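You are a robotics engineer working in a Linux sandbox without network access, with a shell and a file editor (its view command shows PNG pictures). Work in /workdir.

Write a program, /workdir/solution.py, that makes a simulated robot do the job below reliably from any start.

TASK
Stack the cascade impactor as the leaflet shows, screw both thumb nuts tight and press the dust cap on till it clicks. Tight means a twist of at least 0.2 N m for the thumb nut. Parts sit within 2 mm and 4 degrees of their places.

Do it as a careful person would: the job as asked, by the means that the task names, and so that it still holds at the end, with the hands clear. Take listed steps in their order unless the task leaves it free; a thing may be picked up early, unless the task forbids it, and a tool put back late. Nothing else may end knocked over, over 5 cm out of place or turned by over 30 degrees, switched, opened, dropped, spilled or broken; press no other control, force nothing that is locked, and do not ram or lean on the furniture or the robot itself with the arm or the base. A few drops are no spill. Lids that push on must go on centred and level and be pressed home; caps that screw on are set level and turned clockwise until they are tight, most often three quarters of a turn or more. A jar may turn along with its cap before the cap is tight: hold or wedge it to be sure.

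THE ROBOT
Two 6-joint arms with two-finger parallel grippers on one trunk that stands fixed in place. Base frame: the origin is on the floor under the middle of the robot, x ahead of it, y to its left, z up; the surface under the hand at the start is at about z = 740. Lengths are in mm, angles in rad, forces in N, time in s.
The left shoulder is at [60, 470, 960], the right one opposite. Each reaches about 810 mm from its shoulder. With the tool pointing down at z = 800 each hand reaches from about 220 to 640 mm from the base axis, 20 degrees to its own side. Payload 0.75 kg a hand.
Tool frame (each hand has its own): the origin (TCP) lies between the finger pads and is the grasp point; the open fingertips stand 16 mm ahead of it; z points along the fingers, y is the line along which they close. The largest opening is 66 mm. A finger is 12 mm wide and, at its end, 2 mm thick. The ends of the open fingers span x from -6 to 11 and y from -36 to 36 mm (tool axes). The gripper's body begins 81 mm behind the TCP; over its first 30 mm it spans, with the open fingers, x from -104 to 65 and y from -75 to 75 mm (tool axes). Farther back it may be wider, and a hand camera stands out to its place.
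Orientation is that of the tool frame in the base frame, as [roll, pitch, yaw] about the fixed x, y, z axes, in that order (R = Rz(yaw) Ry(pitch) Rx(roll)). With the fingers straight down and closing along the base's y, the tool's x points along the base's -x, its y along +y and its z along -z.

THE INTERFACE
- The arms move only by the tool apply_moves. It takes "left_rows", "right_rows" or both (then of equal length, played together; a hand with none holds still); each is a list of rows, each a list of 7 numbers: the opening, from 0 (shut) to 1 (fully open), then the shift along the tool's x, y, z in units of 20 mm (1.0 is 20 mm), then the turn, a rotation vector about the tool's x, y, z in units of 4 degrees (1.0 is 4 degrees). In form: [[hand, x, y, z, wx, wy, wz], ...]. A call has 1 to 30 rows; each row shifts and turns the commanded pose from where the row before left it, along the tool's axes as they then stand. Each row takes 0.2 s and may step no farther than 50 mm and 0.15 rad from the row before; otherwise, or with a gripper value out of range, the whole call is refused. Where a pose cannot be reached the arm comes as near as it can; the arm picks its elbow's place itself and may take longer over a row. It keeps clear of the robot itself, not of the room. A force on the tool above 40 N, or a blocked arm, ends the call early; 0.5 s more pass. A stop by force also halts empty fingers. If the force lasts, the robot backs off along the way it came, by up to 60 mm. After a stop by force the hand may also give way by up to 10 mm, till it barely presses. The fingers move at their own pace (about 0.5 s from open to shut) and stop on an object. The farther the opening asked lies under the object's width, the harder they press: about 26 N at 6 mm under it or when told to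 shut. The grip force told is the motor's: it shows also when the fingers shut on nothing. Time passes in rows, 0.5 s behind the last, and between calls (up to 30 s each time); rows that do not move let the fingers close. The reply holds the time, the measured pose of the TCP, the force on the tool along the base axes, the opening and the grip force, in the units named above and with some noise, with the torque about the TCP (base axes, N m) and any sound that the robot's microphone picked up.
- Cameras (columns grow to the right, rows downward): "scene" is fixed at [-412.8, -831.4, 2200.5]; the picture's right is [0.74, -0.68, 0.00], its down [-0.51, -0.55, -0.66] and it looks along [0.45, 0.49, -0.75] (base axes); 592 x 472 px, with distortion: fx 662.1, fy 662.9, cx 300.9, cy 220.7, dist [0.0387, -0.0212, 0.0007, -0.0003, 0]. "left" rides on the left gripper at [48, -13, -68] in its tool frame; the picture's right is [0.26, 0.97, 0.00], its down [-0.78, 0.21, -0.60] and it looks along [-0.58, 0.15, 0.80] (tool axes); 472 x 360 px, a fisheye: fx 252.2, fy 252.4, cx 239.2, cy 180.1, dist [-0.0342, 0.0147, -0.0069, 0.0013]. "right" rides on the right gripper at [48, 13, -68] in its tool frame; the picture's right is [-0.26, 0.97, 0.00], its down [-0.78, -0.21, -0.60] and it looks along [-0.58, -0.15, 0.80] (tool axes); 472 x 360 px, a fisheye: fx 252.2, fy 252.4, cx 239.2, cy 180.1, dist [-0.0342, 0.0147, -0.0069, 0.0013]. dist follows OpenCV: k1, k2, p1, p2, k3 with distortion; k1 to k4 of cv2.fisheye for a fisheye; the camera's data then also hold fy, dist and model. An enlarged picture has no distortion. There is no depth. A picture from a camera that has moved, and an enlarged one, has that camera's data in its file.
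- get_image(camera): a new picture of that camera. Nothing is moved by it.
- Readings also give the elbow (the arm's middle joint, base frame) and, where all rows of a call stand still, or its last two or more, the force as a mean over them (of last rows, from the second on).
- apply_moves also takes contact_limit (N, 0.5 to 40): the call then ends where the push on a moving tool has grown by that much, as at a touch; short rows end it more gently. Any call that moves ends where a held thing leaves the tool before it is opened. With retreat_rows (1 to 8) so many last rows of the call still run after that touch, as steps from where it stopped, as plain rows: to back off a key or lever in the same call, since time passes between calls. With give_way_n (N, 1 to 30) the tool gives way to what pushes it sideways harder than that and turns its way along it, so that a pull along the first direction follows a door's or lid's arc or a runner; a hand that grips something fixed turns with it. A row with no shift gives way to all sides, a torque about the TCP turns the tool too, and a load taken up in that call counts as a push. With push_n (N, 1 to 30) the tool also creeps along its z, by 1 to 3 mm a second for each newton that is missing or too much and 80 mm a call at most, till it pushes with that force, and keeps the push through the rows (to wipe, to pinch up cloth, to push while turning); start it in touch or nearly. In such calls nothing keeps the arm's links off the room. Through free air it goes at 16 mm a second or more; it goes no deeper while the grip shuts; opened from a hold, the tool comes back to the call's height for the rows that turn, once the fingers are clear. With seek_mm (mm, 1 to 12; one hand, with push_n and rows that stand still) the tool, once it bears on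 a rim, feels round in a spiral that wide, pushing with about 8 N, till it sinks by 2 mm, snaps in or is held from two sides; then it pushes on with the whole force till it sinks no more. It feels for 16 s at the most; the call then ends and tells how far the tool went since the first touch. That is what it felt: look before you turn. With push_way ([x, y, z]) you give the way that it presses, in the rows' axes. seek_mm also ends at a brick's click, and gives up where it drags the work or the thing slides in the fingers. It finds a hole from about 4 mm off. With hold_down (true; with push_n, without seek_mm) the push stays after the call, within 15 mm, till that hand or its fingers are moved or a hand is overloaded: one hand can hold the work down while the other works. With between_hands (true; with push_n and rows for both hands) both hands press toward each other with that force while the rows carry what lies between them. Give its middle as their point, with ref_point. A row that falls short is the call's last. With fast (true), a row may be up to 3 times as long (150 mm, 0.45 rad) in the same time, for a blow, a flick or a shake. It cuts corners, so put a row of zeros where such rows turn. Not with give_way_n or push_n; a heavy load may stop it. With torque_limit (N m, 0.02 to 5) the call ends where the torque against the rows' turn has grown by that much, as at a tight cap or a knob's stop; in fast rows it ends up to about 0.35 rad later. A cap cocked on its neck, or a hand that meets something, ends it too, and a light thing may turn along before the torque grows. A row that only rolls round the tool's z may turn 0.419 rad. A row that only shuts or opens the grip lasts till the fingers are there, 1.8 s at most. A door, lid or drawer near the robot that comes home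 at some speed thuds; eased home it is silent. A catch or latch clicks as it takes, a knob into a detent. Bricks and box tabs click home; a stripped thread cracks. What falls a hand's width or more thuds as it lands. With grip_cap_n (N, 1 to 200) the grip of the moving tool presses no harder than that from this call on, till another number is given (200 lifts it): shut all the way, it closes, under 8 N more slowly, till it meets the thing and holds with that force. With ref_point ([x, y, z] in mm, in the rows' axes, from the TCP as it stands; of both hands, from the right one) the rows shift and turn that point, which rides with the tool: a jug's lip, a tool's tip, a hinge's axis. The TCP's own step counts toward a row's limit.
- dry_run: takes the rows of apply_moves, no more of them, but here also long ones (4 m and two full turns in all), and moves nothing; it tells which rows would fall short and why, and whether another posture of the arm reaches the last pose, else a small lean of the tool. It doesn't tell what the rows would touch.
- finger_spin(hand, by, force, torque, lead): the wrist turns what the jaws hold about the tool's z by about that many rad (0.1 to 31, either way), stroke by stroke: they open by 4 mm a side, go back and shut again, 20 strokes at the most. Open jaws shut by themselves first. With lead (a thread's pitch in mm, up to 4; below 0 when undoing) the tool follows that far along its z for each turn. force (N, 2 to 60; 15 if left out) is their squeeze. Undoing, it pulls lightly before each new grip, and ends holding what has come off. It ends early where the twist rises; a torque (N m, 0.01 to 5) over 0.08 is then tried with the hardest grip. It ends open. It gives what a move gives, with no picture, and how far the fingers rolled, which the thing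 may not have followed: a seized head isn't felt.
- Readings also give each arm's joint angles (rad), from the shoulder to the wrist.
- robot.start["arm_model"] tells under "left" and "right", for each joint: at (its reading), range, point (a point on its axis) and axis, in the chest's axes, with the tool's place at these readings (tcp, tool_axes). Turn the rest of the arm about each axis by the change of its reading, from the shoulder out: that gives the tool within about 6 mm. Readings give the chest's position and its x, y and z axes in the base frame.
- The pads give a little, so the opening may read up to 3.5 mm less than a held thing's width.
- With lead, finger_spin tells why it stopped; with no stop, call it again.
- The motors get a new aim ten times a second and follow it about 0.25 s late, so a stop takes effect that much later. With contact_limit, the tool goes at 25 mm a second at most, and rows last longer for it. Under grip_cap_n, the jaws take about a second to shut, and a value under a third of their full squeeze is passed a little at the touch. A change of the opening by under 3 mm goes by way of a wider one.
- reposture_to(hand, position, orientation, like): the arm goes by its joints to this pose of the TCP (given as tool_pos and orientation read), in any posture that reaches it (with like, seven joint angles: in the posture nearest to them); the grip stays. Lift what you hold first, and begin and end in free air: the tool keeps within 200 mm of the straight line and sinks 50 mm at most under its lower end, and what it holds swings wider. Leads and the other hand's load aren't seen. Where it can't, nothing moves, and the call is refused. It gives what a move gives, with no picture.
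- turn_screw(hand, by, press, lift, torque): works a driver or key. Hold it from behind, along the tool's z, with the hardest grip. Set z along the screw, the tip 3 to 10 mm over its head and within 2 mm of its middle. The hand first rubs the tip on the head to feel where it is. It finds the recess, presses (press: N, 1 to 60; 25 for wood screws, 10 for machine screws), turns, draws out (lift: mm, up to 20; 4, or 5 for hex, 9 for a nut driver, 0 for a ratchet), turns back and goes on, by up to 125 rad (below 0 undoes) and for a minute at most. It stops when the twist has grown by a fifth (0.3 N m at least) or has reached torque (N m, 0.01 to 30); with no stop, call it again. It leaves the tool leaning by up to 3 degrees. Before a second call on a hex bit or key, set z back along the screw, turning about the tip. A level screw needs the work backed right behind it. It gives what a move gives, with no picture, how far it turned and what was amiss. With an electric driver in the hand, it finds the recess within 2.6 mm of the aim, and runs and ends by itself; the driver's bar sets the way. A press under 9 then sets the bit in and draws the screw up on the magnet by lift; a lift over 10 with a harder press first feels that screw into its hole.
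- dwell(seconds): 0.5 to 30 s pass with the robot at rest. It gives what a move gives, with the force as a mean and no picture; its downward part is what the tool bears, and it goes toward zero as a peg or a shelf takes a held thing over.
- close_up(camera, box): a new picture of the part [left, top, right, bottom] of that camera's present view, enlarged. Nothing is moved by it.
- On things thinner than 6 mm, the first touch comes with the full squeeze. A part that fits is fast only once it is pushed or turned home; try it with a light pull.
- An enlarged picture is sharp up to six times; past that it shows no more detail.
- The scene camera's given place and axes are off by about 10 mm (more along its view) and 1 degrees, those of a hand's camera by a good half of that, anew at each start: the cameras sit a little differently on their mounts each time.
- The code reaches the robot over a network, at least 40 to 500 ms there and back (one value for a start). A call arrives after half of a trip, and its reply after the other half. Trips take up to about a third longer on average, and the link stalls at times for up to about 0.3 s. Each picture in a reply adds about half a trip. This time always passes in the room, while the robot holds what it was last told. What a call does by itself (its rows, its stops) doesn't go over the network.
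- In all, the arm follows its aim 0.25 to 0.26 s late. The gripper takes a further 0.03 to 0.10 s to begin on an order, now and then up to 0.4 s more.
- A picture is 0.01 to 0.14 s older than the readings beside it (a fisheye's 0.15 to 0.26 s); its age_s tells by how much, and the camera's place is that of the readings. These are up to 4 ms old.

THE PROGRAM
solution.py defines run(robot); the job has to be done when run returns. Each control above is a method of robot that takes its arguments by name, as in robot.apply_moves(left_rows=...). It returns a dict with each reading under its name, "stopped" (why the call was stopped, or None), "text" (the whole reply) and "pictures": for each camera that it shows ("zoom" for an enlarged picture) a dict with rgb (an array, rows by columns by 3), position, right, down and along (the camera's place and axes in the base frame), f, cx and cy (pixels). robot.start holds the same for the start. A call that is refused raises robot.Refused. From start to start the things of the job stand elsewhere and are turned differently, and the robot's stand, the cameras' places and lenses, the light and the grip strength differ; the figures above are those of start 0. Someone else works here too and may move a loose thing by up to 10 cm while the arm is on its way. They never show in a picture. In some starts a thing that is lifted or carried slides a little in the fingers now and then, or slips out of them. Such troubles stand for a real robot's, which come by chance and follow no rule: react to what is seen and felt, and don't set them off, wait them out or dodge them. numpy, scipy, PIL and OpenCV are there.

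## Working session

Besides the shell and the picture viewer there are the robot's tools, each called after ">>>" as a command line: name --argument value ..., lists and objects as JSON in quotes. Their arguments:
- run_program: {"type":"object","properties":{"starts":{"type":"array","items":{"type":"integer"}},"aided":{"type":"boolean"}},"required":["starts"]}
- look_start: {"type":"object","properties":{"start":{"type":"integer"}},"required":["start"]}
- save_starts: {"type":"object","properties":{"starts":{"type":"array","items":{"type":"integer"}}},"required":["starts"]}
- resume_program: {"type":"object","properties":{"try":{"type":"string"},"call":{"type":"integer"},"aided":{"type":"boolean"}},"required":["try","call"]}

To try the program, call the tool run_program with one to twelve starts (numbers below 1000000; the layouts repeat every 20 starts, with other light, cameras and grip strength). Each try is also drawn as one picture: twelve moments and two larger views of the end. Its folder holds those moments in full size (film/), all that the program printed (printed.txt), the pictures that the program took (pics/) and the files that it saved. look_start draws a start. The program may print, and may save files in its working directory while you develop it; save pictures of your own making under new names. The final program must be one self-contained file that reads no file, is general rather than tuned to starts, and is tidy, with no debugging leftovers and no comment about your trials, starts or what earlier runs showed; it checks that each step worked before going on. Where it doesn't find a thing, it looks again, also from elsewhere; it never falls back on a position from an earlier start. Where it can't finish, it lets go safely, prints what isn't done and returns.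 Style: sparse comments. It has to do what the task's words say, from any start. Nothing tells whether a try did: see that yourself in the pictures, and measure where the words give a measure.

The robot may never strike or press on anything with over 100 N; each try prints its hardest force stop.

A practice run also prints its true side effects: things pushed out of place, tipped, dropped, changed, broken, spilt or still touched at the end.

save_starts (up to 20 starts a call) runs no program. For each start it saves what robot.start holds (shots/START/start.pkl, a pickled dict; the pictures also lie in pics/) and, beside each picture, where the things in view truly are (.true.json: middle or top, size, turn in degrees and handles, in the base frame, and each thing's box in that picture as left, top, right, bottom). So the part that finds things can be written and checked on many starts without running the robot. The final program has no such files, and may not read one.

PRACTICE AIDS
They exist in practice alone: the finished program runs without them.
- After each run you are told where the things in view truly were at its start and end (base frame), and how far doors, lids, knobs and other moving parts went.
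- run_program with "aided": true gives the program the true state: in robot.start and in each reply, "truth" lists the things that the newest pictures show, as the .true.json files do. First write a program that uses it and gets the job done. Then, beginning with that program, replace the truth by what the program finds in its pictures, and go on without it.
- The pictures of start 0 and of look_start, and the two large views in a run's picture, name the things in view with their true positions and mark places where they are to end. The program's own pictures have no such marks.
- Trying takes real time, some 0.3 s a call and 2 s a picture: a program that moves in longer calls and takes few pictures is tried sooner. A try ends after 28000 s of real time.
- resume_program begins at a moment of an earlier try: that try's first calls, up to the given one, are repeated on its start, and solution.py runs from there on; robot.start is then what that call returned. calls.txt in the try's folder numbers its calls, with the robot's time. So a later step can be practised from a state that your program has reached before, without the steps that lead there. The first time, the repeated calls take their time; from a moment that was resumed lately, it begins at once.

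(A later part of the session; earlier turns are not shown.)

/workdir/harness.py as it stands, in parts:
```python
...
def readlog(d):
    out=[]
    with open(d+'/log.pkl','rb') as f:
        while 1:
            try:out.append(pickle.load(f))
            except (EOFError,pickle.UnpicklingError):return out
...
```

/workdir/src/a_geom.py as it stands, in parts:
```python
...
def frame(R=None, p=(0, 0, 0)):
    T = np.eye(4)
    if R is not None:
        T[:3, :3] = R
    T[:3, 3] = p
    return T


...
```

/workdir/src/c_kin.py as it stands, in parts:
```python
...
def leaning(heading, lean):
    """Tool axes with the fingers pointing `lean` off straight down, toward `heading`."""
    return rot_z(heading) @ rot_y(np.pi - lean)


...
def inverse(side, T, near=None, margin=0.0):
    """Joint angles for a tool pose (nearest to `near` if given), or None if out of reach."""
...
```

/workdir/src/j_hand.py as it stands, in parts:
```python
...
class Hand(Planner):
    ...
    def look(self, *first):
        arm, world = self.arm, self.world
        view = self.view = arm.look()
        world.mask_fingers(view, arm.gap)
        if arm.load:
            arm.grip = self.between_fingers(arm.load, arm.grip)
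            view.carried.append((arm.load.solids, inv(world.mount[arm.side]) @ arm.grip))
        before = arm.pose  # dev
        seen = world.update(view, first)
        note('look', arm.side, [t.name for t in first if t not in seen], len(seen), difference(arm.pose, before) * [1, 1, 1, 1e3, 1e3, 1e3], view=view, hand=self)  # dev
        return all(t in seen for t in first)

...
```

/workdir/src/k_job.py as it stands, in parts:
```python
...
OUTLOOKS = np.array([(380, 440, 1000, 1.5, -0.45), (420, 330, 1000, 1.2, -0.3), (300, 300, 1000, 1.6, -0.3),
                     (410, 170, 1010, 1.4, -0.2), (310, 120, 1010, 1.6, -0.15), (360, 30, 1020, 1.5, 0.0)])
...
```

```bash
cd /workdir && cat src/l_fit.py; cat res.py; cat tmp/full.py; cat harness.py; cat show.py; cat tr.py; cat solution.py
```

```text
from k_job import *
from harness import save  # dev

STROKE_STEP, THREAD_LEAD = np.radians(7.5), 1.25 / (2 * np.pi)
NUT_RUN = 7.0
TRIES = 7


class Job(Bench):
    """Builds the impactor step by step."""

    def __init__(self, robot):
        super().__init__(robot)
        self.done, self.part = 0, None
        self.mounted = False

    def watch_base(self, hand):
        self.world.unsettle(self.world.base, 0.7)
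        if hand.look(self.world.base):
            return True
        self.world.unsettle(self.world.base, 3.0)
        note('BASE NOT SEEN')  # dev
        return self.world.confirm(hand.view, self.world.base)

    def sight(self, hand, solids):
        """The base's pose as these of its parts alone show it in the last picture; they have some play."""
        view, base = hand.view, self.world.base
        view.pose, T = hand.arm.pose @ self.world.mount[view.side], self.world.pose(base)
        view.blockers = view.carried + [([s for s in base.solids if s not in solids], inv(view.pose) @ T)]
        fit = view.fit(solids, T, spread((1.5, 1.5, 0.1), (0.0005, 0.0005, 0.01)), widths=(4, 3, 2, 1.5, 1, 1))
        note('sight', round(fit.match, 2), round(fit.shown, 2), difference(fit.pose, T) * [1, 1, 1, 1e3, 1e3, 1e3])  # dev
        return fit.pose if fit.match > 0.4 and fit.shown > 0.1 else T

    def come_near(self, step, put):
        hand = put.hand
        hand.travel(approach(hand.carrying(self.seat(step), put), step, hand))
        if not self.watch_base(hand):
            raise Setback('the base is not where it was')
        if rate_delivery(hand.carrying(self.seat(step), put), step, hand, 0.3)[0] == np.inf:
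            raise Setback(f'the {step.name} has slid too far in the fingers')

    def lower(self, put, seat, start, end):
        """Lines the load up just above `start` and lowers it to `end`; tells how high above the seat it stays."""
        hand, arm = put.hand, put.hand.arm
        G = hand.carrying(seat, put)
        arm.glide(backed(G, 0, start + 2))
        arm.settle(backed(G, 0, start + 2), np.array([0.6, 0.6, 2.0]))
        note('above', difference(arm.pose, G) * [1, 1, 1, 1e3, 1e3, 1e3], arm.force)  # dev
        arm.glide(backed(G, 0, end), 2.0)
        note('down', difference(arm.pose, G) * [1, 1, 1, 1e3, 1e3, 1e3], arm.force)  # dev
        return (arm.pose @ arm.grip)[2, 3] - seat[2, 3]

    def stack(self, step, put):
        hand = put.hand
        for _ in range(4):
            hand.arm.glide(backed(hand.carrying(self.seat(step), put), 0, step.entry + 6), 6.0)
            self.watch_base(hand)
            if self.lower(put, self.seat(step), step.entry, -1) < step.entry - 1.3:
                return
        raise Setback(f'the {step.name} does not go in')

    def slip_over(self, step, put, pegs):
        """Brings the load down over pegs: (solids, height at which the load meets them, how far it must go on)."""
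        hand, arm = put.hand, put.hand.arm
        for _ in range(4):
            seats = [self.sight(hand, solids) @ frame(None, (step.along, 0, step.level)) for solids, _, _ in pegs]
            arm.glide(backed(hand.carrying(seats[0], put), 0, step.entry + 7))
            if all(self.lower(put, seat, top, top - depth - 4.5) < top - depth for seat, (_, top, depth) in zip(seats, pegs)):
                return seats[-1]
            G = hand.carrying(seats[0], put)
            arm.glide(backed(G, 0, step.entry + 8), 3.0)
            arm.glide(approach(G, step, hand))
            self.watch_base(hand)
        raise Setback(f'the {step.name} does not go on')

    def press_cap(self, hand):
        arm = hand.arm
        q, point = arm.q, (arm.pose @ arm.grip)[:3, 3]
        for force in range(4, 60, 4):
            reply = arm.press(q, point, force)
            note('press', force, arm.force, arm.pose[:3, 3] - self.world.tool(arm.side, q)[:3, 3], reply.get('heard'))  # dev
            if 'click' in str(reply.get('heard')) or arm.force[2] > 30:
                break
        arm.press(arm.q, point, 0)

    def insert(self, step, put):
        hand, arm = put.hand, put.hand.arm
        tube = self.world.base.solids[13:14]
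        self.come_near(step, put)
        if step.name == 'yoke bar':
            seat = self.slip_over(step, put, [(tube, step.entry, 3), (RODS, ROD_TOP - step.level, 3)])
            arm.glide(backed(hand.carrying(seat, put), 0, 1), 3.0)
        elif step.name == 'thumb nut':
            self.slip_over(step, put, [([RODS[step.along > 0]], step.entry, 2.5)])
        elif step.name == 'dust cap':
            self.slip_over(step, put, [(tube, step.entry, 2)])
            self.press_cap(hand)
        else:
            self.stack(step, put)

    def mount(self, step):
        put = self.fetch(step)
        hand, arm = put.hand, put.hand.arm
        self.part = arm.load
        for _ in range(3):
            self.insert(step, put)
            away = backed(hand.carrying(self.seat(step), put), 60 * (step.entry == SPIGOT), step.entry + 14)
            hand.release()
            self.watch_base(hand)
            T = arm.pose @ hand.between_fingers(self.part, arm.grip)
            height = T[2, 3] - self.seat(step)[2, 3] - NUT_RUN * (step.name == 'thumb nut')
            note('seat', (inv(self.seat(step)) @ T)[:3, 3], np.degrees(T[:2, 2]))  # dev
            if height < 1.8 and tilt(T) < 0.02 + 0.8 / self.part.kind.radius:
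                self.mounted = True
                arm.glide(away, 8.0)
                return
            hand.close_on(self.part, T)
            arm.glide(backed(arm.pose, 0, step.entry + 10), 3.0)
            hand.look()
        raise Setback(f'the {step.name} does not sit in its place')

    def strokes(self, step):
        """The hand, lean and run of headings (clockwise) that turn a nut best."""
        kind, place, found = KINDS[step.name], self.seat(step)[:3, 3], []
        headings = -STROKE_STEP * np.arange(round(2 * np.pi / STROKE_STEP))
        for hand, lean in itertools.product(self.hands, np.radians((0, 10, 20, 30, 40))):
            cloud = hand.cloud(kind.width + 9)
            poses = [grip_pose(kind, place, heading, lean) for heading in headings]
            rated = 2 * [hand.rate([backed(G, 0, 29), G], cloud) for G in poses]
            for count, k in itertools.product((7, 10, 13, 17, 21), range(len(headings))):
                costs, postures = zip(*rated[k:k + count])
                if max(costs) < np.inf and np.abs(np.diff(postures, axis=0)).max() < 3 * STROKE_STEP:
                    cost = np.mean(costs) + 8 * lean + 50 / count
                    found.append(Grasp(cost, hand, headings[k] + headings[:count], lean, postures[0]))
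        if not found:
            raise Setback('no hand can turn the thumb nut')
        return cheapest(found)[0]

    def screw(self, step):
        plan, nut = self.strokes(step), self.part
        hand, arm, headings = plan.hand, plan.hand.arm, plan.heading
        first = headings[0]
        note('screw', arm.side, np.degrees([plan.lean, headings[0], headings[-1]]))  # dev
        self.make_room(hand)
        place = home = self.seat(step)[:3, 3] + NUT_RUN * UP

        def pose(heading, up=0.0):
            return grip_pose(nut.kind, place + up * UP, heading, plan.lean)

        def find():
            if not self.watch_base(hand):
                raise Setback('the base is not where it was')
            expected = frame(None, np.r_[self.seat(step)[:2, 3], place[2]])
            seen = (arm.pose @ hand.between_fingers(nut, inv(arm.pose) @ expected))[:3, 3]
            note('nut', seen - self.seat(step)[:3, 3], seen - home)  # dev
            # Aim a little toward where the nut first stood, or the loose base wanders with the strokes.
            return seen + np.clip(0.3 * (home - seen), -1, 1) * [1, 1, 0]

        arm.opening = nut.kind.width + 9
        hand.travel(pose(first, 22))
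        place = find()
        for _ in range(int(18 * np.pi / np.ptp(headings)) + 6):
            arm.settle(pose(first), np.array([0.8, 0.8, 1.5]), 3)
            hand.squeeze(nut)
            low = place[2] - self.seat(step)[2, 3] < 1.6
            snug = hand.turn([pose(h, (h - first) * THREAD_LEAD) for h in headings[1:]], low)
            hand.loosen(nut)
            turned = (first + 0.5 - heading_of(arm.pose)) % (2 * np.pi) - 0.5
            arm.sweep([pose(first - a) for a in np.linspace(turned, 0, int(abs(turned) / STROKE_STEP) + 3)])
            place = find()
            if snug and place[2] - self.seat(step)[2, 3] < 1.6:
                arm.settle(pose(first), np.array([0.7, 0.7, 1.5]), 3)
                if hand.wring(nut, [pose(first - a) for a in np.radians(np.arange(2, 30, 1.5))]) > TIGHT:
                    arm.glide(backed(arm.pose, 0, 25))
                    return
        raise Setback('the thumb nut does not get tight')

    def recover(self, step):
        """Empties the hands, draws them back and looks at the whole table again."""
        for hand in self.hands:
            hand.back_out()
            if hand.arm.load:
                self.put_aside(hand)
        self.make_room()
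        for thing in self.world.things:
            thing.loose = not thing.built_in and not (self.mounted and thing is self.part)
        self.world.review(self.tour())

    def accomplish(self, step):
        for attempt in range(TRIES):
            try:
                if attempt:
                    self.recover(step)
                if not self.mounted:
                    self.mount(step)
                if step.name == 'thumb nut':
                    self.screw(step)
                self.world.base.solids.append(Placed(self.part.solids, frame(None, (step.along, 0, step.level))))
                self.part.built_in, self.mounted = True, False
                return True
            except (Setback, self.robot.Refused) as trouble:
                print(f'{step.name}: {trouble}')
                note('SETBACK', step.name, trouble)  # dev
                save(self, 'x')  # dev
        return False

    def withdraw(self):
        for hand in self.hands:
            try:
                if hand.arm.load:
                    hand.back_out()
                    self.put_aside(hand)
                hand.park()
            except (Setback, self.robot.Refused) as trouble:
                print(trouble)

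    def work(self):
        while self.done < len(STEPS) and self.accomplish(STEPS[self.done]):
            self.done += 1
            save(self, self.done)  # dev
        self.withdraw()
        left = ', '.join(step.name for step in STEPS[self.done:])
        print(f'Not done: {left}.' if left else 'The impactor is stacked, both nuts are tight and the cap is on.')


def run(robot):
    job = Job(robot)
    job.prepare()
    save(job, 0)  # dev
    job.work()
# res.py STATEGLOB -> writes solution.py that resumes from that state; prints the call number
import sys,glob,re
f=glob.glob('/workdir/runs/'+sys.argv[1])[0];n=int(re.search(r'_(\d+)\.pkl',f).group(1));d=f.rsplit('/',1)[0]
from harness import readlog
off=len(open(d+'/calls.txt').read().strip().split('\n'))-(len(readlog(d))-1)
open('/workdir/solution.py','w').write(f'''import sys;sys.path[:0]=['/workdir/src','/workdir']
from harness import *
from l_fit import *
def run(robot):
    job=restore({f!r},Logged(robot));job.world.base.solids[:4]=SHAPES['base']
    {sys.argv[2] if len(sys.argv)>2 else 'pass'}
    job.work()
''');print(d.split('/')[-1],n+off)
import sys,glob;sys.path[:0]=['/workdir/src','/workdir']
from harness import *
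import l_fit
def run(robot):
    l_fit.run(Logged(robot))
import pickle,time
class Logged:
    def __init__(self,robot):
        self._r=robot;self.start=robot.start;self.Refused=robot.Refused;self.n=0;CUR[0]=self;self._f=open('log.pkl','wb')
        self._put(dict(n=0,name='start',kw={},r=dict(robot.start)))
    def _put(self,d):
        d['wall']=time.time();pickle.dump(d,self._f);self._f.flush()
    def __getattr__(self,name):
        if name.startswith('_'):raise AttributeError(name)
        fn=getattr(self._r,name)
        def call(**kw):
            r=fn(**kw);self.n+=1
            self._put(dict(n=self.n,name=name,kw=kw,r=dict(r)))
            return r
        return call
def readlog(d):
    out=[]
    with open(d+'/log.pkl','rb') as f:
        while 1:
            try:out.append(pickle.load(f))
            except (EOFError,pickle.UnpicklingError):return out
CUR=[None]
def note(*a,view=None,hand=None):
    import numpy as np
    r=CUR[0]
    if r is None:
        print(*a);return
    with np.printoptions(precision=1,suppress=True,linewidth=220):
        with open('out.txt','a') as f:print(r.n,*a,file=f)
    if view is not None:
        w=hand.world
        with open('looks.pkl','ab') as f:
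            pickle.dump(dict(n=r.n,side=view.side,q=view.q,gap=view.gap,pose=view.pose,mount=w.mount[view.side],
              things=[(t.name,w.pose(t)) for t in w.on_table()],stack=[(getattr(s,'name',None),s.pose) for s in w.base.solids[4:]],
              load=(hand.arm.load.name,hand.arm.grip) if hand.arm.load else None),f)
class P(pickle.Pickler):
    def persistent_id(self,o):return 'robot' if isinstance(o,Logged) else None
def save(job,tag):
    with open(f'state_{tag}_{CUR[0].n}.pkl','wb') as f:P(f).dump(job)
def restore(path,robot=None):
    u=pickle.Unpickler(open(path,'rb'));u.persistent_load=lambda pid:robot
    return u.load()
# show.py RUN n1 n2 ... [-r raw] [-s scale] [-c cols] [-g gain] [-b l,t,r,b]
import sys;sys.path.insert(0,'/workdir')
from dev import *
from harness import *
from l_fit import *
def looks(d):
    out={}
    with open(d+'/looks.pkl','rb') as f:
        while 1:
            try:x=pickle.load(f);out[x['n']]=x
            except EOFError:return out
def rundir(k):return sorted(glob.glob(f'/workdir/runs/{k}*'))[0] if not os.path.isdir(f'/workdir/runs/{k}') else f'/workdir/runs/{k}'
def items(k):
    it=[]
    for name,T in k['things']:
        so=list(KINDS[name].solids)
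        if name=='base':so+=[Placed(KINDS[n].solids,P) for n,(_,P) in zip([s.name for s in STEPS],k['stack'])]
        it.append((so,T))
    if k['load']:it.append((KINDS[k['load'][0]].solids,k['pose']@inv(k['mount'])@k['load'][1]))
    return it
def draw(v,it,scale,gain):
    im=cv2.resize((255*(v.rgb/255.)**(1/gain)).astype(np.uint8),None,fx=scale,fy=scale,interpolation=cv2.INTER_CUBIC)
    base=list(v.blockers)
    for so,T in it:
        v.blockers=base+[(s,inv(v.pose)@U) for s,U in it if s is not so]
        E=v.model_edges(so,T)[0]
        for p in v.trace(E,T)[0]:
            x,y=np.round((p+.5)*scale-.5).astype(int);im[y:y+1+(scale>2),x:x+1+(scale>2)]=(255,0,255) if so is not it[-1][0] else (255,255,0)
    return im
if __name__=='__main__':
    a=sys.argv[1:];o=dict(s=1.5,c=2,g=1.2,b=None);raw='-r' in a
    if raw:a.remove('-r')
    for k in list(o):
        if '-'+k in a:i=a.index('-'+k);o[k]=eval(a[i+1]);del a[i:i+2]
    d=rundir(a[0]);L=readlog(d);K=looks(d) if os.path.exists(d+'/looks.pkl') else {};ims=[]
    for n in map(int,a[1:]):
        v=EdgeView(list(L[n]['r']['pictures'].values())[0]);it=[]
        if (n in K or n-1 in K) and not raw:
            k=K.get(n) or K[n-1];v.pose=k['pose'];v.blockers=[([SolidFingers(k['gap'])],inv(k['mount']))];it=items(k)
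        im=draw(v,it,o['s'],o['g'])
        if o['b']:l,t,r,b=[int(x*o['s']) for x in o['b']];im=im[t:b,l:r].copy()
        cv2.putText(im,str(n),(5,18),0,.6,(255,255,0),2);ims.append(im)
    grid(ims,o['c'],'/workdir/tmp/a.png')
# tr.py RUN : changes of the truth over a try
import sys;sys.path.insert(0,'/workdir')
from show import *
L=readlog(rundir(sys.argv[1]));seen=set();lo=int(sys.argv[2]) if len(sys.argv)>2 else 29;hi=int(sys.argv[3]) if len(sys.argv)>3 else 1e9
only=sys.argv[4] if len(sys.argv)>4 else ''
for d in L:
    out=[]
    for t in d['r'].get('truth') or []:
        k=(t['name'],tuple(t['centre']),t.get('yaw'),t.get('tilt'))
        if k not in seen and abs(t['centre'][1])<600 and only in t['name']:out.append(f"{t['name'][:8]} {[int(x) for x in t['centre']]} y{t.get('yaw'):.0f} t{t.get('tilt')}")
        seen.add(k)
    if out and lo<=d['n']<=hi:print(d['n'],' | '.join(out))
import sys;sys.path[:0]=['/workdir/src','/workdir']
from harness import *
from l_fit import *
import k_job;k_job.Job=Job
def run(robot):
    job=restore('/workdir/runs/017_start8/state_10_253.pkl',Logged(robot));job.world.base.solids[:4]=SHAPES['base']
    job.done,job.mounted,job.tours=10,False,1;[setattr(t,"built_in",not t.loose) for t in job.world.things]
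    job.work()
```

```bash
cd /workdir && export OMP_NUM_THREADS=1 && sed -i 's/world.mask_fingers(view, arm.gap)/world.mask_fingers(view)/' src/j_hand.py && cat > tmp/ol.py <<'E'
import sys;sys.path[:0]=['/workdir/src','/workdir']
from l_fit import *
for sh in [(0,0,0,0,0),(20,-35,0,-.15,0),(20,-15,0,-.15,0),(15,-20,-10,-.15,.08),(25,20,0,-.2,0.05),(-15,40,-10,.1,-.1)]:
    print(sh,[None if (q:=inverse('right',frame(leaning(h,l),(x,-y,z)))) is None else (round(q[2],2),round(q[4],2)) for x,y,z,h,l in OUTLOOKS+sh])
E
python tmp/ol.py | sed 's/np.float64//g'
```

```text
(0, 0, 0, 0, 0) [((1.85), (1.5)), ((1.47), (1.65)), ((1.88), (1.53)), ((1.06), (1.76)), ((1.29), (1.64)), ((0.62), (1.81))]
(20, -35, 0, -0.15, 0) [((1.68), (1.6)), ((1.26), (1.75)), ((1.71), (1.59)), ((0.68), (1.93)), ((1.02), (1.75)), None]
(20, -15, 0, -0.15, 0) [((1.71), (1.58)), ((1.32), (1.72)), ((1.76), (1.58)), ((0.83), (1.86)), ((1.14), (1.7)), None]
(15, -20, -10, -0.15, 0.08) [((1.76), (1.51)), ((1.41), (1.61)), ((1.83), (1.49)), ((0.98), (1.72)), ((1.24), (1.58)), ((0.53), (1.76))]
(25, 20, 0, -0.2, 0.05) [((1.72), (1.54)), ((1.39), (1.65)), ((1.85), (1.52)), ((1.04), (1.74)), ((1.33), (1.59)), ((0.75), (1.71))]
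(-15, 40, -10, 0.1, -0.1) [((2.0), (1.41)), ((1.62), (1.61)), ((2.03), (1.51)), ((1.28), (1.71)), ((1.48), (1.62)), ((0.94), (1.73))]
```

```bash
cd /workdir && sed -i 's/(20, -35, 0, -0.15, 0)/(15, -20, -10, -0.15, 0.08)/' src/k_job.py && grep -n OUTLOOK_SHIFTS src/k_job.py
```

```text
6:OUTLOOK_SHIFTS = [(0, 0, 0, 0, 0), (15, -20, -10, -0.15, 0.08), (-15, 40, -10, 0.1, -0.1)]
57:        views, outlooks = [], OUTLOOKS + OUTLOOK_SHIFTS[self.tours % len(OUTLOOK_SHIFTS)]
```

>>> resume_program --try "017_start8" --call 253 --aided true

```text
start 8: the program ran to its end; ended at 2032 s after 760 calls; force stops 0; side effects: none; picture: runs/019_start8/film.png
truly, at the start (base frame, mm): impactor base middle [415.0, -28.0, 834.0], turned 101.0 degrees; filter holder middle [582.0, -263.0, 748.0], turned -49.0 degrees; collection plate middle [482.0, -192.0, 748.0], turned -89.0 degrees; jet stage middle [554.0, 347.0, 749.0], turned -34.0 degrees; collection plate middle [457.0, 369.0, 748.0], turned 92.0 degrees; jet stage middle [328.0, -238.0, 749.0], turned 82.0 degrees; collection plate middle [368.0, 131.0, 748.0], turned 20.0 degrees; jet stage middle [333.0, 300.0, 749.0], turned -100.0 degrees; collection plate middle [284.0, 121.0, 748.0], turned 151.0 degrees; jet stage middle [409.0, -191.0, 749.0], turned 157.0 degrees; inlet cone middle [482.0, 193.0, 767.0], turned -89.0 degrees; yoke bar middle [302.0, 2.0, 744.0], turned -106.0 degrees; thumb nut middle [253.0, -321.0, 747.0], turned -164.0 degrees; thumb nut middle [335.0, -144.0, 747.0], turned 68.0 degrees; dust cap middle [457.0, -386.0, 748.0], turned 154.0 degrees; leaflet middle [583.0, 20.0, 888.0], turned -90.0 degrees
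truly, at the end (base frame, mm): impactor base middle [418.0, -24.0, 834.0], turned 103.0 degrees; filter holder middle [418.0, -24.0, 783.0], turned -46.0 degrees; collection plate middle [418.0, -24.0, 844.0], turned -67.0 degrees; jet stage middle [418.0, -24.0, 806.0], turned -43.0 degrees; collection plate middle [419.0, -25.0, 794.0], turned 34.0 degrees; jet stage middle [418.0, -23.0, 831.0], turned 155.0 degrees; collection plate middle [418.0, -24.0, 819.0], turned -9.0 degrees; jet stage middle [417.0, -24.0, 856.0], turned -169.0 degrees; collection plate middle [417.0, -24.0, 869.0], turned 81.0 degrees; jet stage middle [418.0, -24.0, 881.0], turned -172.0 degrees; inlet cone middle [417.0, -24.0, 913.0], turned -110.0 degrees; yoke bar middle [418.0, -23.0, 913.0], turned -77.0 degrees; thumb nut middle [407.0, 23.0, 925.0], turned 130.0 degrees; thumb nut middle [429.0, -71.0, 925.0], turned 30.0 degrees; dust cap middle [292.0, 73.0, 750.0], turned 40.0 degrees; impinger head middle [322.0, 770.0, 803.0], turned -90.0 degrees
dust cap: the dust cap has slid too far in the fingers
dust cap: right arm cannot reach [441. -28. 963.]
dust cap: the dust cap is not between the fingers
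dust cap: the dust cap is not between the fingers
dust cap: the dust cap is not between the fingers
dust cap: the dust cap is not where it was
dust cap: the dust cap is not between the fingers
Not done: dust cap.
```

```bash
cd /workdir && grep -vE " (look|load|turned) " runs/019_start8/out.txt | cut -c1-220
```

```text
0 == yoke bar left [5.1 1.2 2.8] [253.9 279.   30.    0.    0.9]
5 at grip [-0.  -0.2  0.4  0.1 -1.3  1.3]
10 sight 0.66 0.75 [ 0.1  0.  -0.   0.  -0.  -0. ]
10 sight 0.64 0.26 [-0.2  1.8 -0.  -0.  -0.   0.3]
17 above [-0.1 -0.2 35.2 -2.  -1.9  3.8] [-1.2  2.  -2.7]
18 down [-0.6  1.1 21.6  4.6  1.5 -0.2] [-0.2  1.4 -1. ]
24 above [ 0.4 -0.5 22.5 -0.  -0.9  2.5] [ 0.1 -0.9 -1. ]
25 down [ 0.1  0.  10.9  1.8  1.   2.9] [ 0.3 -1.2 -0.1]
28 seat [0.2 0.4 0.1] [ 0.3 -0. ]
30 == thumb nut right [2.3 0.2 1. ] [120.   99.6  15.    0.    0.5]
38 at grip [-0.4 -0.3  0.1  4.5 -0.   0.1]
44 sight 0.8 0.77 [-0.   0.1  0.  -0.   0.   0. ]
49 above [-0.2 -0.1 12.8  0.  -0.8  2.2] [-3.8 -2.9 -1.5]
50 down [ 0.3 -0.3  8.   7.  -0.8 -1.4] [-0.7  0.   3.9]
52 seat [-0.2  0.1  7.8] [ 0.9 -0.3]
53 screw right [   0.  -172.5 -322.5]
55 nut [-0.1  0.1  7.1] [-0.2  0.6  0.1]
62 nut [0.4 0.2 6.9] [ 0.6  0.9 -0.1]
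68 nut [0.5 0.3 6.8] [ 1.1  0.8 -0.2]
73 nut [0.5 0.5 6.1] [ 1.9  0.7 -0.9]
80 nut [0.6 0.6 5.9] [ 1.7  0.7 -1.1]
88 nut [0.2 0.6 4.7] [ 1.8  0.5 -2.3]
96 nut [0.3 0.5 4.6] [ 2.5  0.7 -2.4]
104 nut [0.5 0.5 4.1] [ 3.1  0.9 -2.9]
112 nut [0.2 0.5 3.4] [ 2.6  0.3 -3.6]
117 nut [0.2 0.5 2.9] [ 2.7  0.7 -4.1]
122 nut [0.1 0.5 2.2] [ 2.4  0.4 -4.8]
127 nut [0.2 0.4 2.1] [ 2.4  0.1 -4.9]
134 nut [0.1 0.4 1.4] [ 2.3  0.3 -5.6]
146 nut [0.2 0.3 0.8] [ 2.2 -0.  -6.2]
155 nut [0.1 0.3 0.1] [ 2.1  0.  -6.9]
159 STOP right arm stopped: stopped in row 5 (right hand): the torque grew by the amount asked; the [-16.  12. -13.]
162 nut [ 0.1  0.2 -0.1] [ 1.6 -0.5 -7.1]
185 wring [ 2.  2.  1. 28. 30. 27. 26. 25. 22. 21. 20. 18. 16.  7. 12. 15. 22. 31. 33.]
187 == thumb nut right [4.4 0.4 1.1] [130.  449.4  30.    0.    8.4]
195 at grip [-0.4 -1.6 -0.  -0.6 -5.6  5.9]
201 sight 0.7 0.35 [-0.1  0.3  0.  -0.  -0.   0.1]
208 above [-2.1 -0.6 11.4  4.3 -1.7  3. ] [-1.1 -1.3 -2.7]
209 down [-0.8  1.2 11.4 23.1 -4.5 -1.9] [-1.7 -3.1  1.8]
212 sight 0.78 0.32 [-0.1  0.4  0.  -0.  -0.   0.2]
218 above [ 0.5 -0.  12.8  5.8 -1.7  0.6] [ 3.3  2.8 -0.7]
219 down [ 0.6 -0.   8.6  8.7 -4.4  0. ] [2.2 0.9 2.7]
222 sight 0.82 0.32 [ 0.   0.4  0.  -0.  -0.  -0.2]
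229 above [ 0.4 -0.3 13.3  0.5 -3.8 -3.6] [ 1.4  1.8 -0.6]
230 down [-0.6 -0.3  9.9  9.4 -0.8 -4.5] [-1.   0.8  0.2]
233 sight 0.57 0.32 [-0.2  0.2  0.  -0.  -0.   0.4]
240 above [-1.2 -1.1 11.2 -4.4  7.3  2.5] [-3.  -2.1 -2. ]
241 down [ 0.5 -0.2  7.3  4.1 11.6 -8.4] [-0.3 -1.2  4.2]
243 seat [-0.8  0.2  7.5] [ 0.  -0.9]
244 screw left [  10.  -337.5 -487.5]
248 nut [-0.4 -0.6  6.9] [-0.9 -0.8 -0.1]
256 nut [-0.5 -0.9  7.7] [-0.8 -1.1  0.7]
264 nut [-0.3 -1.   6.3] [-0.7 -1.  -0.7]
270 nut [-0.4 -0.9  6. ] [-0.7 -1.2 -1. ]
278 nut [-0.4 -0.9  5.8] [-0.7 -1.2 -1.2]
284 nut [-0.3 -1.   4.8] [-0.4 -1.2 -2.2]
292 nut [-0.2 -1.2  2.1] [-0.5 -1.7 -4.9]
300 nut [-0.3 -0.8  4.2] [-0.4 -1.1 -2.8]
308 nut [-0.2 -0.9  3.4] [-0.5 -1.1 -3.6]
313 nut [-0.4 -0.7  3.1] [-0.7 -1.  -3.9]
318 nut [-0.6 -0.8  3.4] [-0.7 -0.8 -3.6]
326 nut [-0.3 -1.   2.1] [-0.4 -0.8 -4.9]
334 nut [-0.4 -1.2  1.7] [-0.5 -0.3 -5.3]
342 nut [-0.  -0.7  0.7] [-0.3  0.9 -6.3]
351 nut [-0.1 -1.   0.3] [-0.6  0.8 -6.7]
362 nut [-0.2 -0.8  0.4] [-1.6  2.3 -6.6]
385 wring [ 4.  3. -1. 11. 17. 18. 26. 23. 23. 28. 18. 22. 26. 26. 21. 26. 25. 27. 26.]
391 STOP left arm stopped: stopped in row 3 (left hand): the torque grew by the amount asked; the c [ 7. 10. -9.]
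394 nut [ 0.2 -0.9 -0.1] [-1.8  2.5 -7.1]
417 wring [ 1.  3.  4. 26. 39. 38. 35. 30. 25. 29. 24. 23. 20. 19. 11. 13. 19. 17. 30.]
421 == dust cap right [3.1 0.3 1.2] [-60.  393.1  15.    0.    3. ]
429 at grip [  6.1   1.5   2.8  15.9 -22.1   7.3]
435 sight 0.69 0.78 [ 0.2 -0.3 -0.   0.  -0.  -0. ]
442 above [ -0.4   0.4  16.3   9.2 -12.3  -4.2] [-1.8 -1.9 -1.6]
443 down [  0.6  -0.2   6.6   3.7 -10.9  -6.5] [-1.6 -1.4 -2.3]
444 press 4 [3.6 6.2 2.7] [ 0.   0.3 -2.3] None
445 press 8 [5.3 7.1 7.1] [ 0.4  0.5 -2.5] None
446 press 12 [3.6 4.2 3.9] [-0.3 -0.1 -2.3] None
447 press 16 [4.4 4.6 6.4] [-0.4 -0.1 -2.4] None
448 press 20 [3.8 4.2 9.8] [-0.5 -0.2 -2.6] None
449 press 24 [ 5.6  7.  15.9] [-0.4  0.1 -3.5] snap
450 press 28 [ 0.1  0.7 13.2] [-0.7 -0.3 -3.5] None
451 press 32 [ 1.2  0.3 15.6] [-0.8 -0.4 -3.5] None
452 press 36 [ 0.9  0.7 17.9] [-1.  -0.8 -3.6] None
453 press 40 [ 5.3  7.  23.4] [-1.1 -0.8 -3.7] None
454 press 44 [ 5.7  8.2 25.9] [-1.5 -0.7 -5.1] None
455 press 48 [ 6.9  8.2 24.3] [ -3.1  -1.6 -11.1] None
456 press 52 [ 1.2  0.8 24. ] [ -3.2  -1.6 -11.2] None
457 press 56 [ 6.   7.  31.8] [ -3.1  -1.6 -11.2] None
460 seat [ 0.4 -1.4  3.2] [-14.7  -8.7]
465 sight 0.7 0.74 [-0.  -0.2 -0.  -0.  -0.   0. ]
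472 above [-0.9 -2.3 14.7  0.1 -9.2 -1.3] [-4.2 -3.8 -2. ]
473 down [-0.7 -0.9  6.2 -0.5 -7.  -4. ] [-1.8 -4.1 -0.7]
474 press 4 [-0.3 -0.1  0.1] [ 0.3 -0.2 -0.8] None
475 press 8 [1.9 3.9 5.6] [ 0.3 -0.1 -1.5] None
476 press 12 [1.4 1.9 3. ] [-0.6 -0.8 -2.6] None
477 press 16 [1.1 1.3 5.5] [-0.7 -1.  -2.8] None
478 press 20 [4.1 4.2 8.5] [-0.7 -1.  -2.9] None
479 press 24 [ 5.9  6.4 12.2] [-0.8 -1.  -3. ] None
480 press 28 [ 2.1  2.  14.8] [-1.1 -1.  -3.3] None
481 press 32 [ 3.9  4.3 18.1] [-0.8 -0.9 -3.5] None
482 press 36 [ 7.6 10.6 22.5] [-0.7 -0.8 -3.6] None
483 press 40 [ 2.5  3.  22.7] [-1.6 -1.3 -3.5] snap
484 press 44 [ 4.4  4.3 25.6] [-1.3 -1.3 -3.6] None
485 press 48 [ 6.4  7.3 27.8] [-1.5 -1.3 -3.7] None
486 press 52 [ 5.8  6.8 27.4] [-3.2 -2.  -4.5] None
487 press 56 [ 6.9  8.6 31. ] [ -4.   -3.  -12.1] None
490 seat [-1.1  2.8 -1.5] [24.9 15.9]
495 SETBACK dust cap the dust cap has slid too far in the fingers
532 review [('dust cap', 4), ('base', 7)] lost []
532 found []
532 == dust cap right [1.7 0.  1.1] [ 60.  402.8  15.    0.    0.3]
541 at grip [-0.1 -1.8 -1.2 -7.4 -2.2 -4.5]
546 sight 0.72 0.79 [-0.5 -0.3 -0.   0.  -0.   0. ]
553 above [ 0.3 -0.  17.   5.6 -6.4 -2.1] [-4.  -5.3 -1.8]
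554 down [  0.9   0.6  16.3  18.2 -17.2   2.9] [-5.6 -6.8  1.7]
557 sight 0.75 0.78 [-0.4 -0.3 -0.   0.  -0.   0. ]
561 above [ 0.2 -0.3 16.5  5.7 -5.3  2. ] [-1.7 -2.8 -0.3]
562 down [  1.1   0.4  16.   16.7 -14.4   1.4] [-2.5 -4.2  2.7]
565 sight 0.72 0.79 [-0.6 -0.4 -0.   0.  -0.   0. ]
571 above [ 0.2  0.2 16.7  1.3 -3.7 -0.1] [-7.4 -8.8 -2.3]
572 down [  1.4   0.7  16.   21.9 -17.5  -3.8] [1.7 1.8 7.3]
575 sight 0.68 0.78 [-0.3 -0.5 -0.  -0.  -0.   0. ]
575 SETBACK dust cap right arm cannot reach [441. -28. 963.]
612 review [('dust cap', 5), ('base', 6)] lost []
612 found []
612 == dust cap right [1.7 0.  1.1] [ 70.  412.7  15.    0.    0.3]
617 SETBACK dust cap the dust cap is not between the fingers
648 review [('dust cap', 4), ('base', 6)] lost []
648 found []
648 == dust cap right [1.7 0.  1.1] [ 70.  412.8  15.    0.    0.3]
653 SETBACK dust cap the dust cap is not between the fingers
684 review [('dust cap', 5), ('base', 8)] lost []
684 found []
684 == dust cap right [1.7 0.  1.1] [ 70.  412.8  15.    0.    0.3]
689 SETBACK dust cap the dust cap is not between the fingers
720 review [('dust cap', 5), ('base', 6)] lost []
720 found []
720 == dust cap right [1.7 0.  1.1] [ 70.  412.7  15.    0.    0.3]
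723 SETBACK dust cap the dust cap is not where it was
753 review [('dust cap', 4), ('base', 6)] lost []
753 found []
753 == dust cap right [1.7 0.  1.1] [ 70.  412.7  15.    0.    0.3]
758 SETBACK dust cap the dust cap is not between the fingers
```

View /workdir/runs/019_start8/film.png

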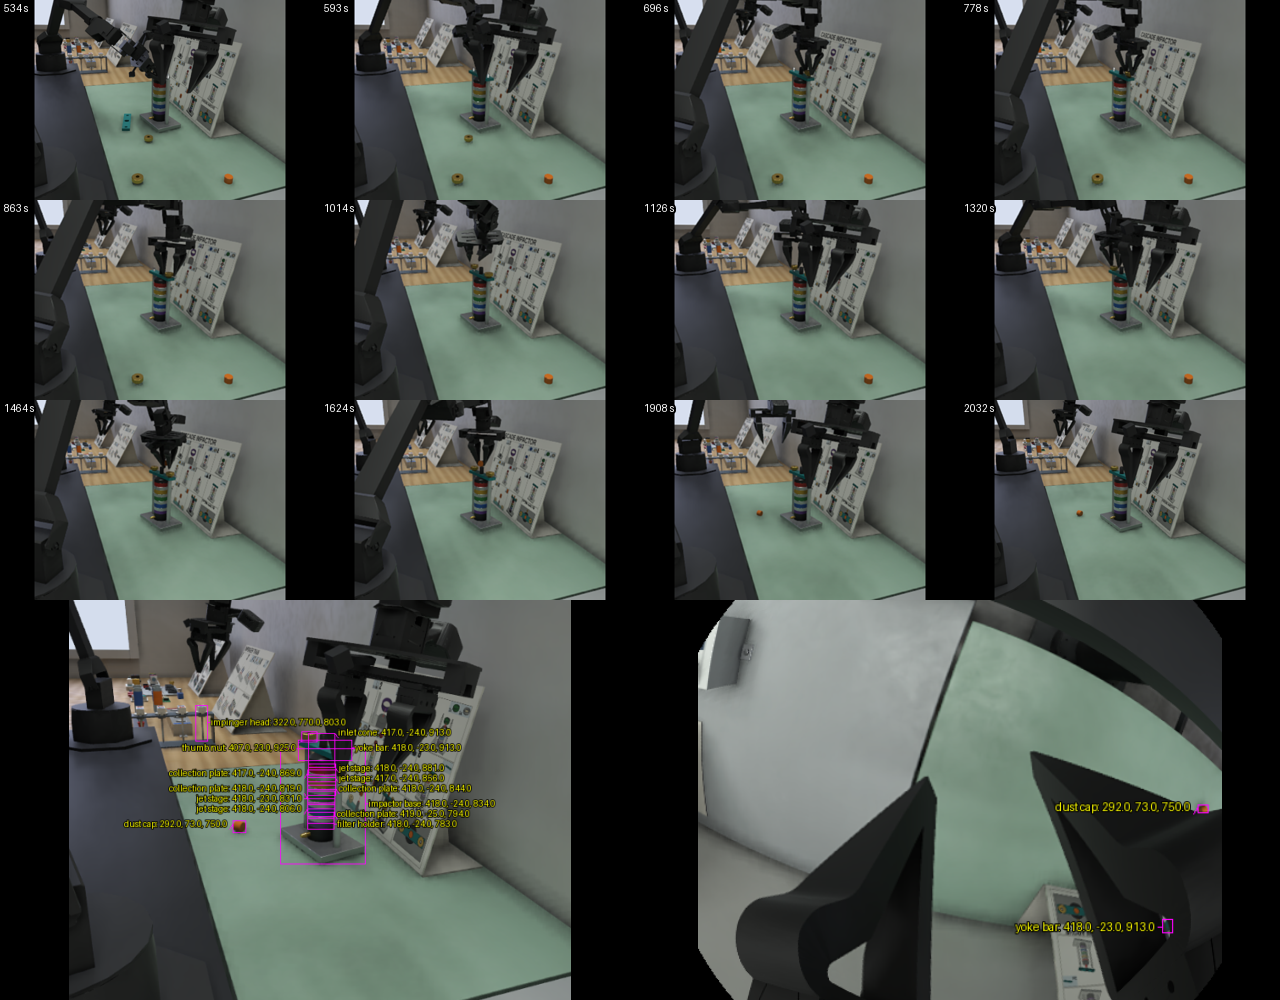

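```bash
cd /workdir && export OMP_NUM_THREADS=1 && python - <<'E'
from harness import *
L=readlog('runs/019_start8')
for n in (449,483): print(L[n]['r']['text'][:900],'\n')
print([ (d['n'],d['r'].get('heard')) for d in L if d['r'].get('heard')])
print([d['n'] for d in L if d['name']=='get_image' and 420<d['n']<620])
for n in (460,490):
  for t in L[n]['r']['truth']:
    if 'cap' in t['name'] or 'nut' in t['name'] or 'cone' in t['name']: print(n,t)
E
python tr.py 019_start8 420 760 cap; tail -20 runs/019_start8/printed.txt; ls runs/019_start8
```

```text
time_s: 1403.7
left_tool_pos: [295.8, 419.0, 1012.8]
left_orientation: [3.14, -0.187, 2.555]
left_ft_force: [0.3, -0.8, 0.3]
left_ft_torque: [0.0, -0.02, 0.0]
left_finger_gap: 36.4
left_finger_force: 0.0
left_joint angles: [0.264, -0.257, 0.0, 2.016, -0.061, 1.56, -0.318]
left_elbow: [41.9, 475.2, 1265.2]
right_tool_pos: [421.5, -19.9, 952.3]
right_orientation: [-3.098, 0.258, -2.563]
right_ft_force: [5.6, 7.0, 15.9]
right_ft_torque: [-0.01, 0.18, -0.04]
right_finger_gap: 18.7
right_finger_force: 27.6
right_joint angles: [0.939, 0.667, 0.0, 0.949, -0.136, 1.3, 0.386]
right_elbow: [197.1, -283.1, 1159.2]
right joints allow a turn about the tool's z of: [2.618, -3.316]
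chest position: [-0.1, -0.0, 959.8]
chest axes: [[1.0, 0.0, 0.0001], [0.0, 1.0, -0.0001], [-0.0001, 0.0001, 1.0]]
heard: snap 

time_s: 1449.7
left_tool_pos: [295.6, 418.8, 1013.3]
left_orientation: [3.14, -0.185, 2.555]
left_ft_force: [0.7, -0.6, 1.0]
left_ft_torque: [0.03, 0.01, 0.0]
left_finger_gap: 36.4
left_finger_force: 0.0
left_joint angles: [0.264, -0.258, 0.0, 2.016, -0.061, 1.56, -0.318]
left_elbow: [41.9, 475.2, 1265.2]
right_tool_pos: [416.0, -21.9, 943.4]
right_orientation: [-3.068, 0.366, -2.548]
right_ft_force: [2.5, 3.0, 22.7]
right_ft_torque: [0.19, -0.02, 0.06]
right_finger_gap: 17.6
right_finger_force: 27.2
right_joint angles: [0.969, 0.579, 0.0, 1.157, -0.223, 1.101, 0.459]
right_elbow: [181.2, -294.0, 1179.0]
right joints allow a turn about the tool's z of: [2.618, -3.491]
chest position: [-0.1, 0.1, 959.8]
chest axes: [[1.0, 0.0, 0.0001], [0.0, 1.0, -0.0003], [-0.0001, 0.0003, 1.0]]
heard: snap 

[(449, 'snap'), (462, 'pop'), (483, 'snap'), (492, 'pop')]
[423, 425, 432, 435, 460, 463, 465, 490, 493, 495, 500, 504, 508, 510, 512, 514, 516, 518, 521, 523, 525, 527, 529, 531, 535, 537, 544, 546, 557, 565, 575, 580, 584, 588, 590, 592, 594, 596, 598, 601, 603, 605, 607, 609, 611, 615, 617]
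460 {'name': 'inlet cone', 'centre': [418.0, -24.0, 913.0], 'size': [50.0, 50.0, 55.0], 'yaw': -110.0, 'tilt': 0, 'foot_top_z': [885.0, 941.0]}
460 {'name': 'thumb nut', 'centre': [408.0, 23.0, 925.0], 'size': [27.0, 27.0, 15.0], 'yaw': 130.0, 'tilt': 0, 'foot_top_z': [917.0, 932.0]}
460 {'name': 'thumb nut', 'centre': [429.0, -71.0, 925.0], 'size': [27.0, 27.0, 15.0], 'yaw': 30.0, 'tilt': 0, 'foot_top_z': [917.0, 932.0]}
460 {'name': 'dust cap', 'centre': [418.0, -24.0, 938.0], 'size': [20.0, 20.0, 15.0], 'yaw': -125.0, 'tilt': 0, 'foot_top_z': [930.0, 946.0]}
490 {'name': 'inlet cone', 'centre': [417.0, -24.0, 913.0], 'size': [50.0, 50.0, 55.0], 'yaw': -110.0, 'tilt': 0, 'foot_top_z': [885.0, 941.0]}
490 {'name': 'thumb nut', 'centre': [407.0, 23.0, 925.0], 'size': [27.0, 27.0, 15.0], 'yaw': 130.0, 'tilt': 0, 'foot_top_z': [917.0, 932.0]}
490 {'name': 'thumb nut', 'centre': [429.0, -71.0, 925.0], 'size': [27.0, 27.0, 15.0], 'yaw': 30.0, 'tilt': 0, 'foot_top_z': [917.0, 932.0]}
490 {'name': 'dust cap', 'centre': [417.0, -24.0, 938.0], 'size': [20.0, 20.0, 15.0], 'yaw': -125.0, 'tilt': 0, 'foot_top_z': [930.0, 946.0]}
430 dust cap [461, -383, 748] y151 t0
431 dust cap [467, -380, 786] y152 t1
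433 dust cap [437, -55, 971] y-119 t1
434 dust cap [433, -47, 972] y-117 t1
436 dust cap [420, -24, 958] y-117 t1
437 dust cap [419, -25, 952] y-117 t1
438 dust cap [420, -24, 954] y-117 t1
439 dust cap [418, -24, 952] y-116 t1
440 dust cap [418, -25, 949] y-116 t1
441 dust cap [419, -24, 951] y-117 t1
442 dust cap [418, -24, 951] y-117 t1
443 dust cap [419, -24, 942] y-117 t1
444 dust cap [419, -24, 939] y-117 t1
448 dust cap [418, -24, 939] y-117 t1
449 dust cap [419, -24, 938] y-117 t0
450 dust cap [418, -24, 938] y-117 t0
452 dust cap [418, -24, 938] y-117 t1
454 dust cap [418, -24, 938] y-118 t1
455 dust cap [417, -24, 938] y-125 t1
459 dust cap [418, -24, 938] y-125 t0
462 dust cap [419, -24, 961] y-125 t1
464 dust cap [431, -42, 956] y-124 t7
466 dust cap [417, -24, 952] y-124 t7
467 dust cap [419, -22, 950] y-124 t8
468 dust cap [417, -24, 948] y-124 t7
470 dust cap [417, -24, 949] y-124 t7
471 dust cap [419, -23, 948] y-124 t7
472 dust cap [417, -26, 949] y-124 t7
473 dust cap [418, -24, 941] y-124 t7
474 dust cap [418, -24, 940] y-124 t7
475 dust cap [418, -24, 939] y-124 t7
476 dust cap [417, -25, 938] y-124 t7
478 dust cap [417, -25, 938] y-125 t7
480 dust cap [416, -25, 938] y-125 t7
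481 dust cap [417, -25, 937] y-125 t7
483 dust cap [416, -25, 937] y-125 t5
486 dust cap [415, -26, 938] y-125 t3
487 dust cap [417, -25, 937] y-125 t1
488 dust cap [417, -24, 938] y-125 t0
492 dust cap [418, -24, 963] y-125 t1
494 dust cap [430, -44, 957] y-124 t1
498 dust cap [431, -44, 1007] y-124 t1
499 dust cap [323, 81, 807] y-108 t2
501 dust cap [321, 79, 761] y-107 t3
502 dust cap [309, 62, 750] y-31 t90
542 dust cap [309, 62, 751] y-31 t90
543 dust cap [310, 61, 788] y-29 t90
545 dust cap [432, -43, 968] y-80 t81
547 dust cap [416, -26, 957] y-81 t81
548 dust cap [416, -24, 954] y-80 t81
549 dust cap [418, -25, 951] y-80 t81
550 dust cap [416, -25, 951] y-81 t81
551 dust cap [416, -25, 954] y-81 t81
552 dust cap [417, -24, 951] y-80 t81
553 dust cap [417, -25, 951] y-80 t81
554 dust cap [418, -24, 951] y-77 t82
555 dust cap [416, -25, 955] y-82 t80
556 dust cap [433, -43, 957] y-83 t80
558 dust cap [417, -24, 952] y-81 t80
559 dust cap [418, -24, 951] y-80 t81
560 dust cap [418, -24, 951] y-79 t81
562 dust cap [418, -24, 950] y-78 t82
563 dust cap [416, -23, 956] y-82 t80
564 dust cap [433, -42, 956] y-82 t80
566 dust cap [417, -24, 951] y-81 t80
569 dust cap [416, -25, 952] y-81 t81
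570 dust cap [417, -25, 951] y-81 t81
572 dust cap [418, -23, 950] y-77 t82
573 dust cap [415, -24, 952] y-82 t80
574 dust cap [434, -42, 954] y-82 t80
578 dust cap [435, -41, 974] y-84 t79
579 dust cap [296, 70, 791] y41 t90
581 dust cap [292, 73, 750] y41 t90
582 dust cap [292, 73, 750] y40 t90
dust cap: the dust cap has slid too far in the fingers
dust cap: right arm cannot reach [441. -28. 963.]
dust cap: the dust cap is not between the fingers
dust cap: the dust cap is not between the fingers
dust cap: the dust cap is not between the fingers
dust cap: the dust cap is not where it was
dust cap: the dust cap is not between the fingers
Not done: dust cap.
calls.txt
film
film.png
log.pkl
looks.pkl
out.txt
pics
printed.txt
solution.py
state_11_29.pkl
state_12_187.pkl
state_13_419.pkl
state_x_495.pkl
state_x_575.pkl
state_x_617.pkl
state_x_653.pkl
state_x_689.pkl
state_x_723.pkl
state_x_758.pkl
```

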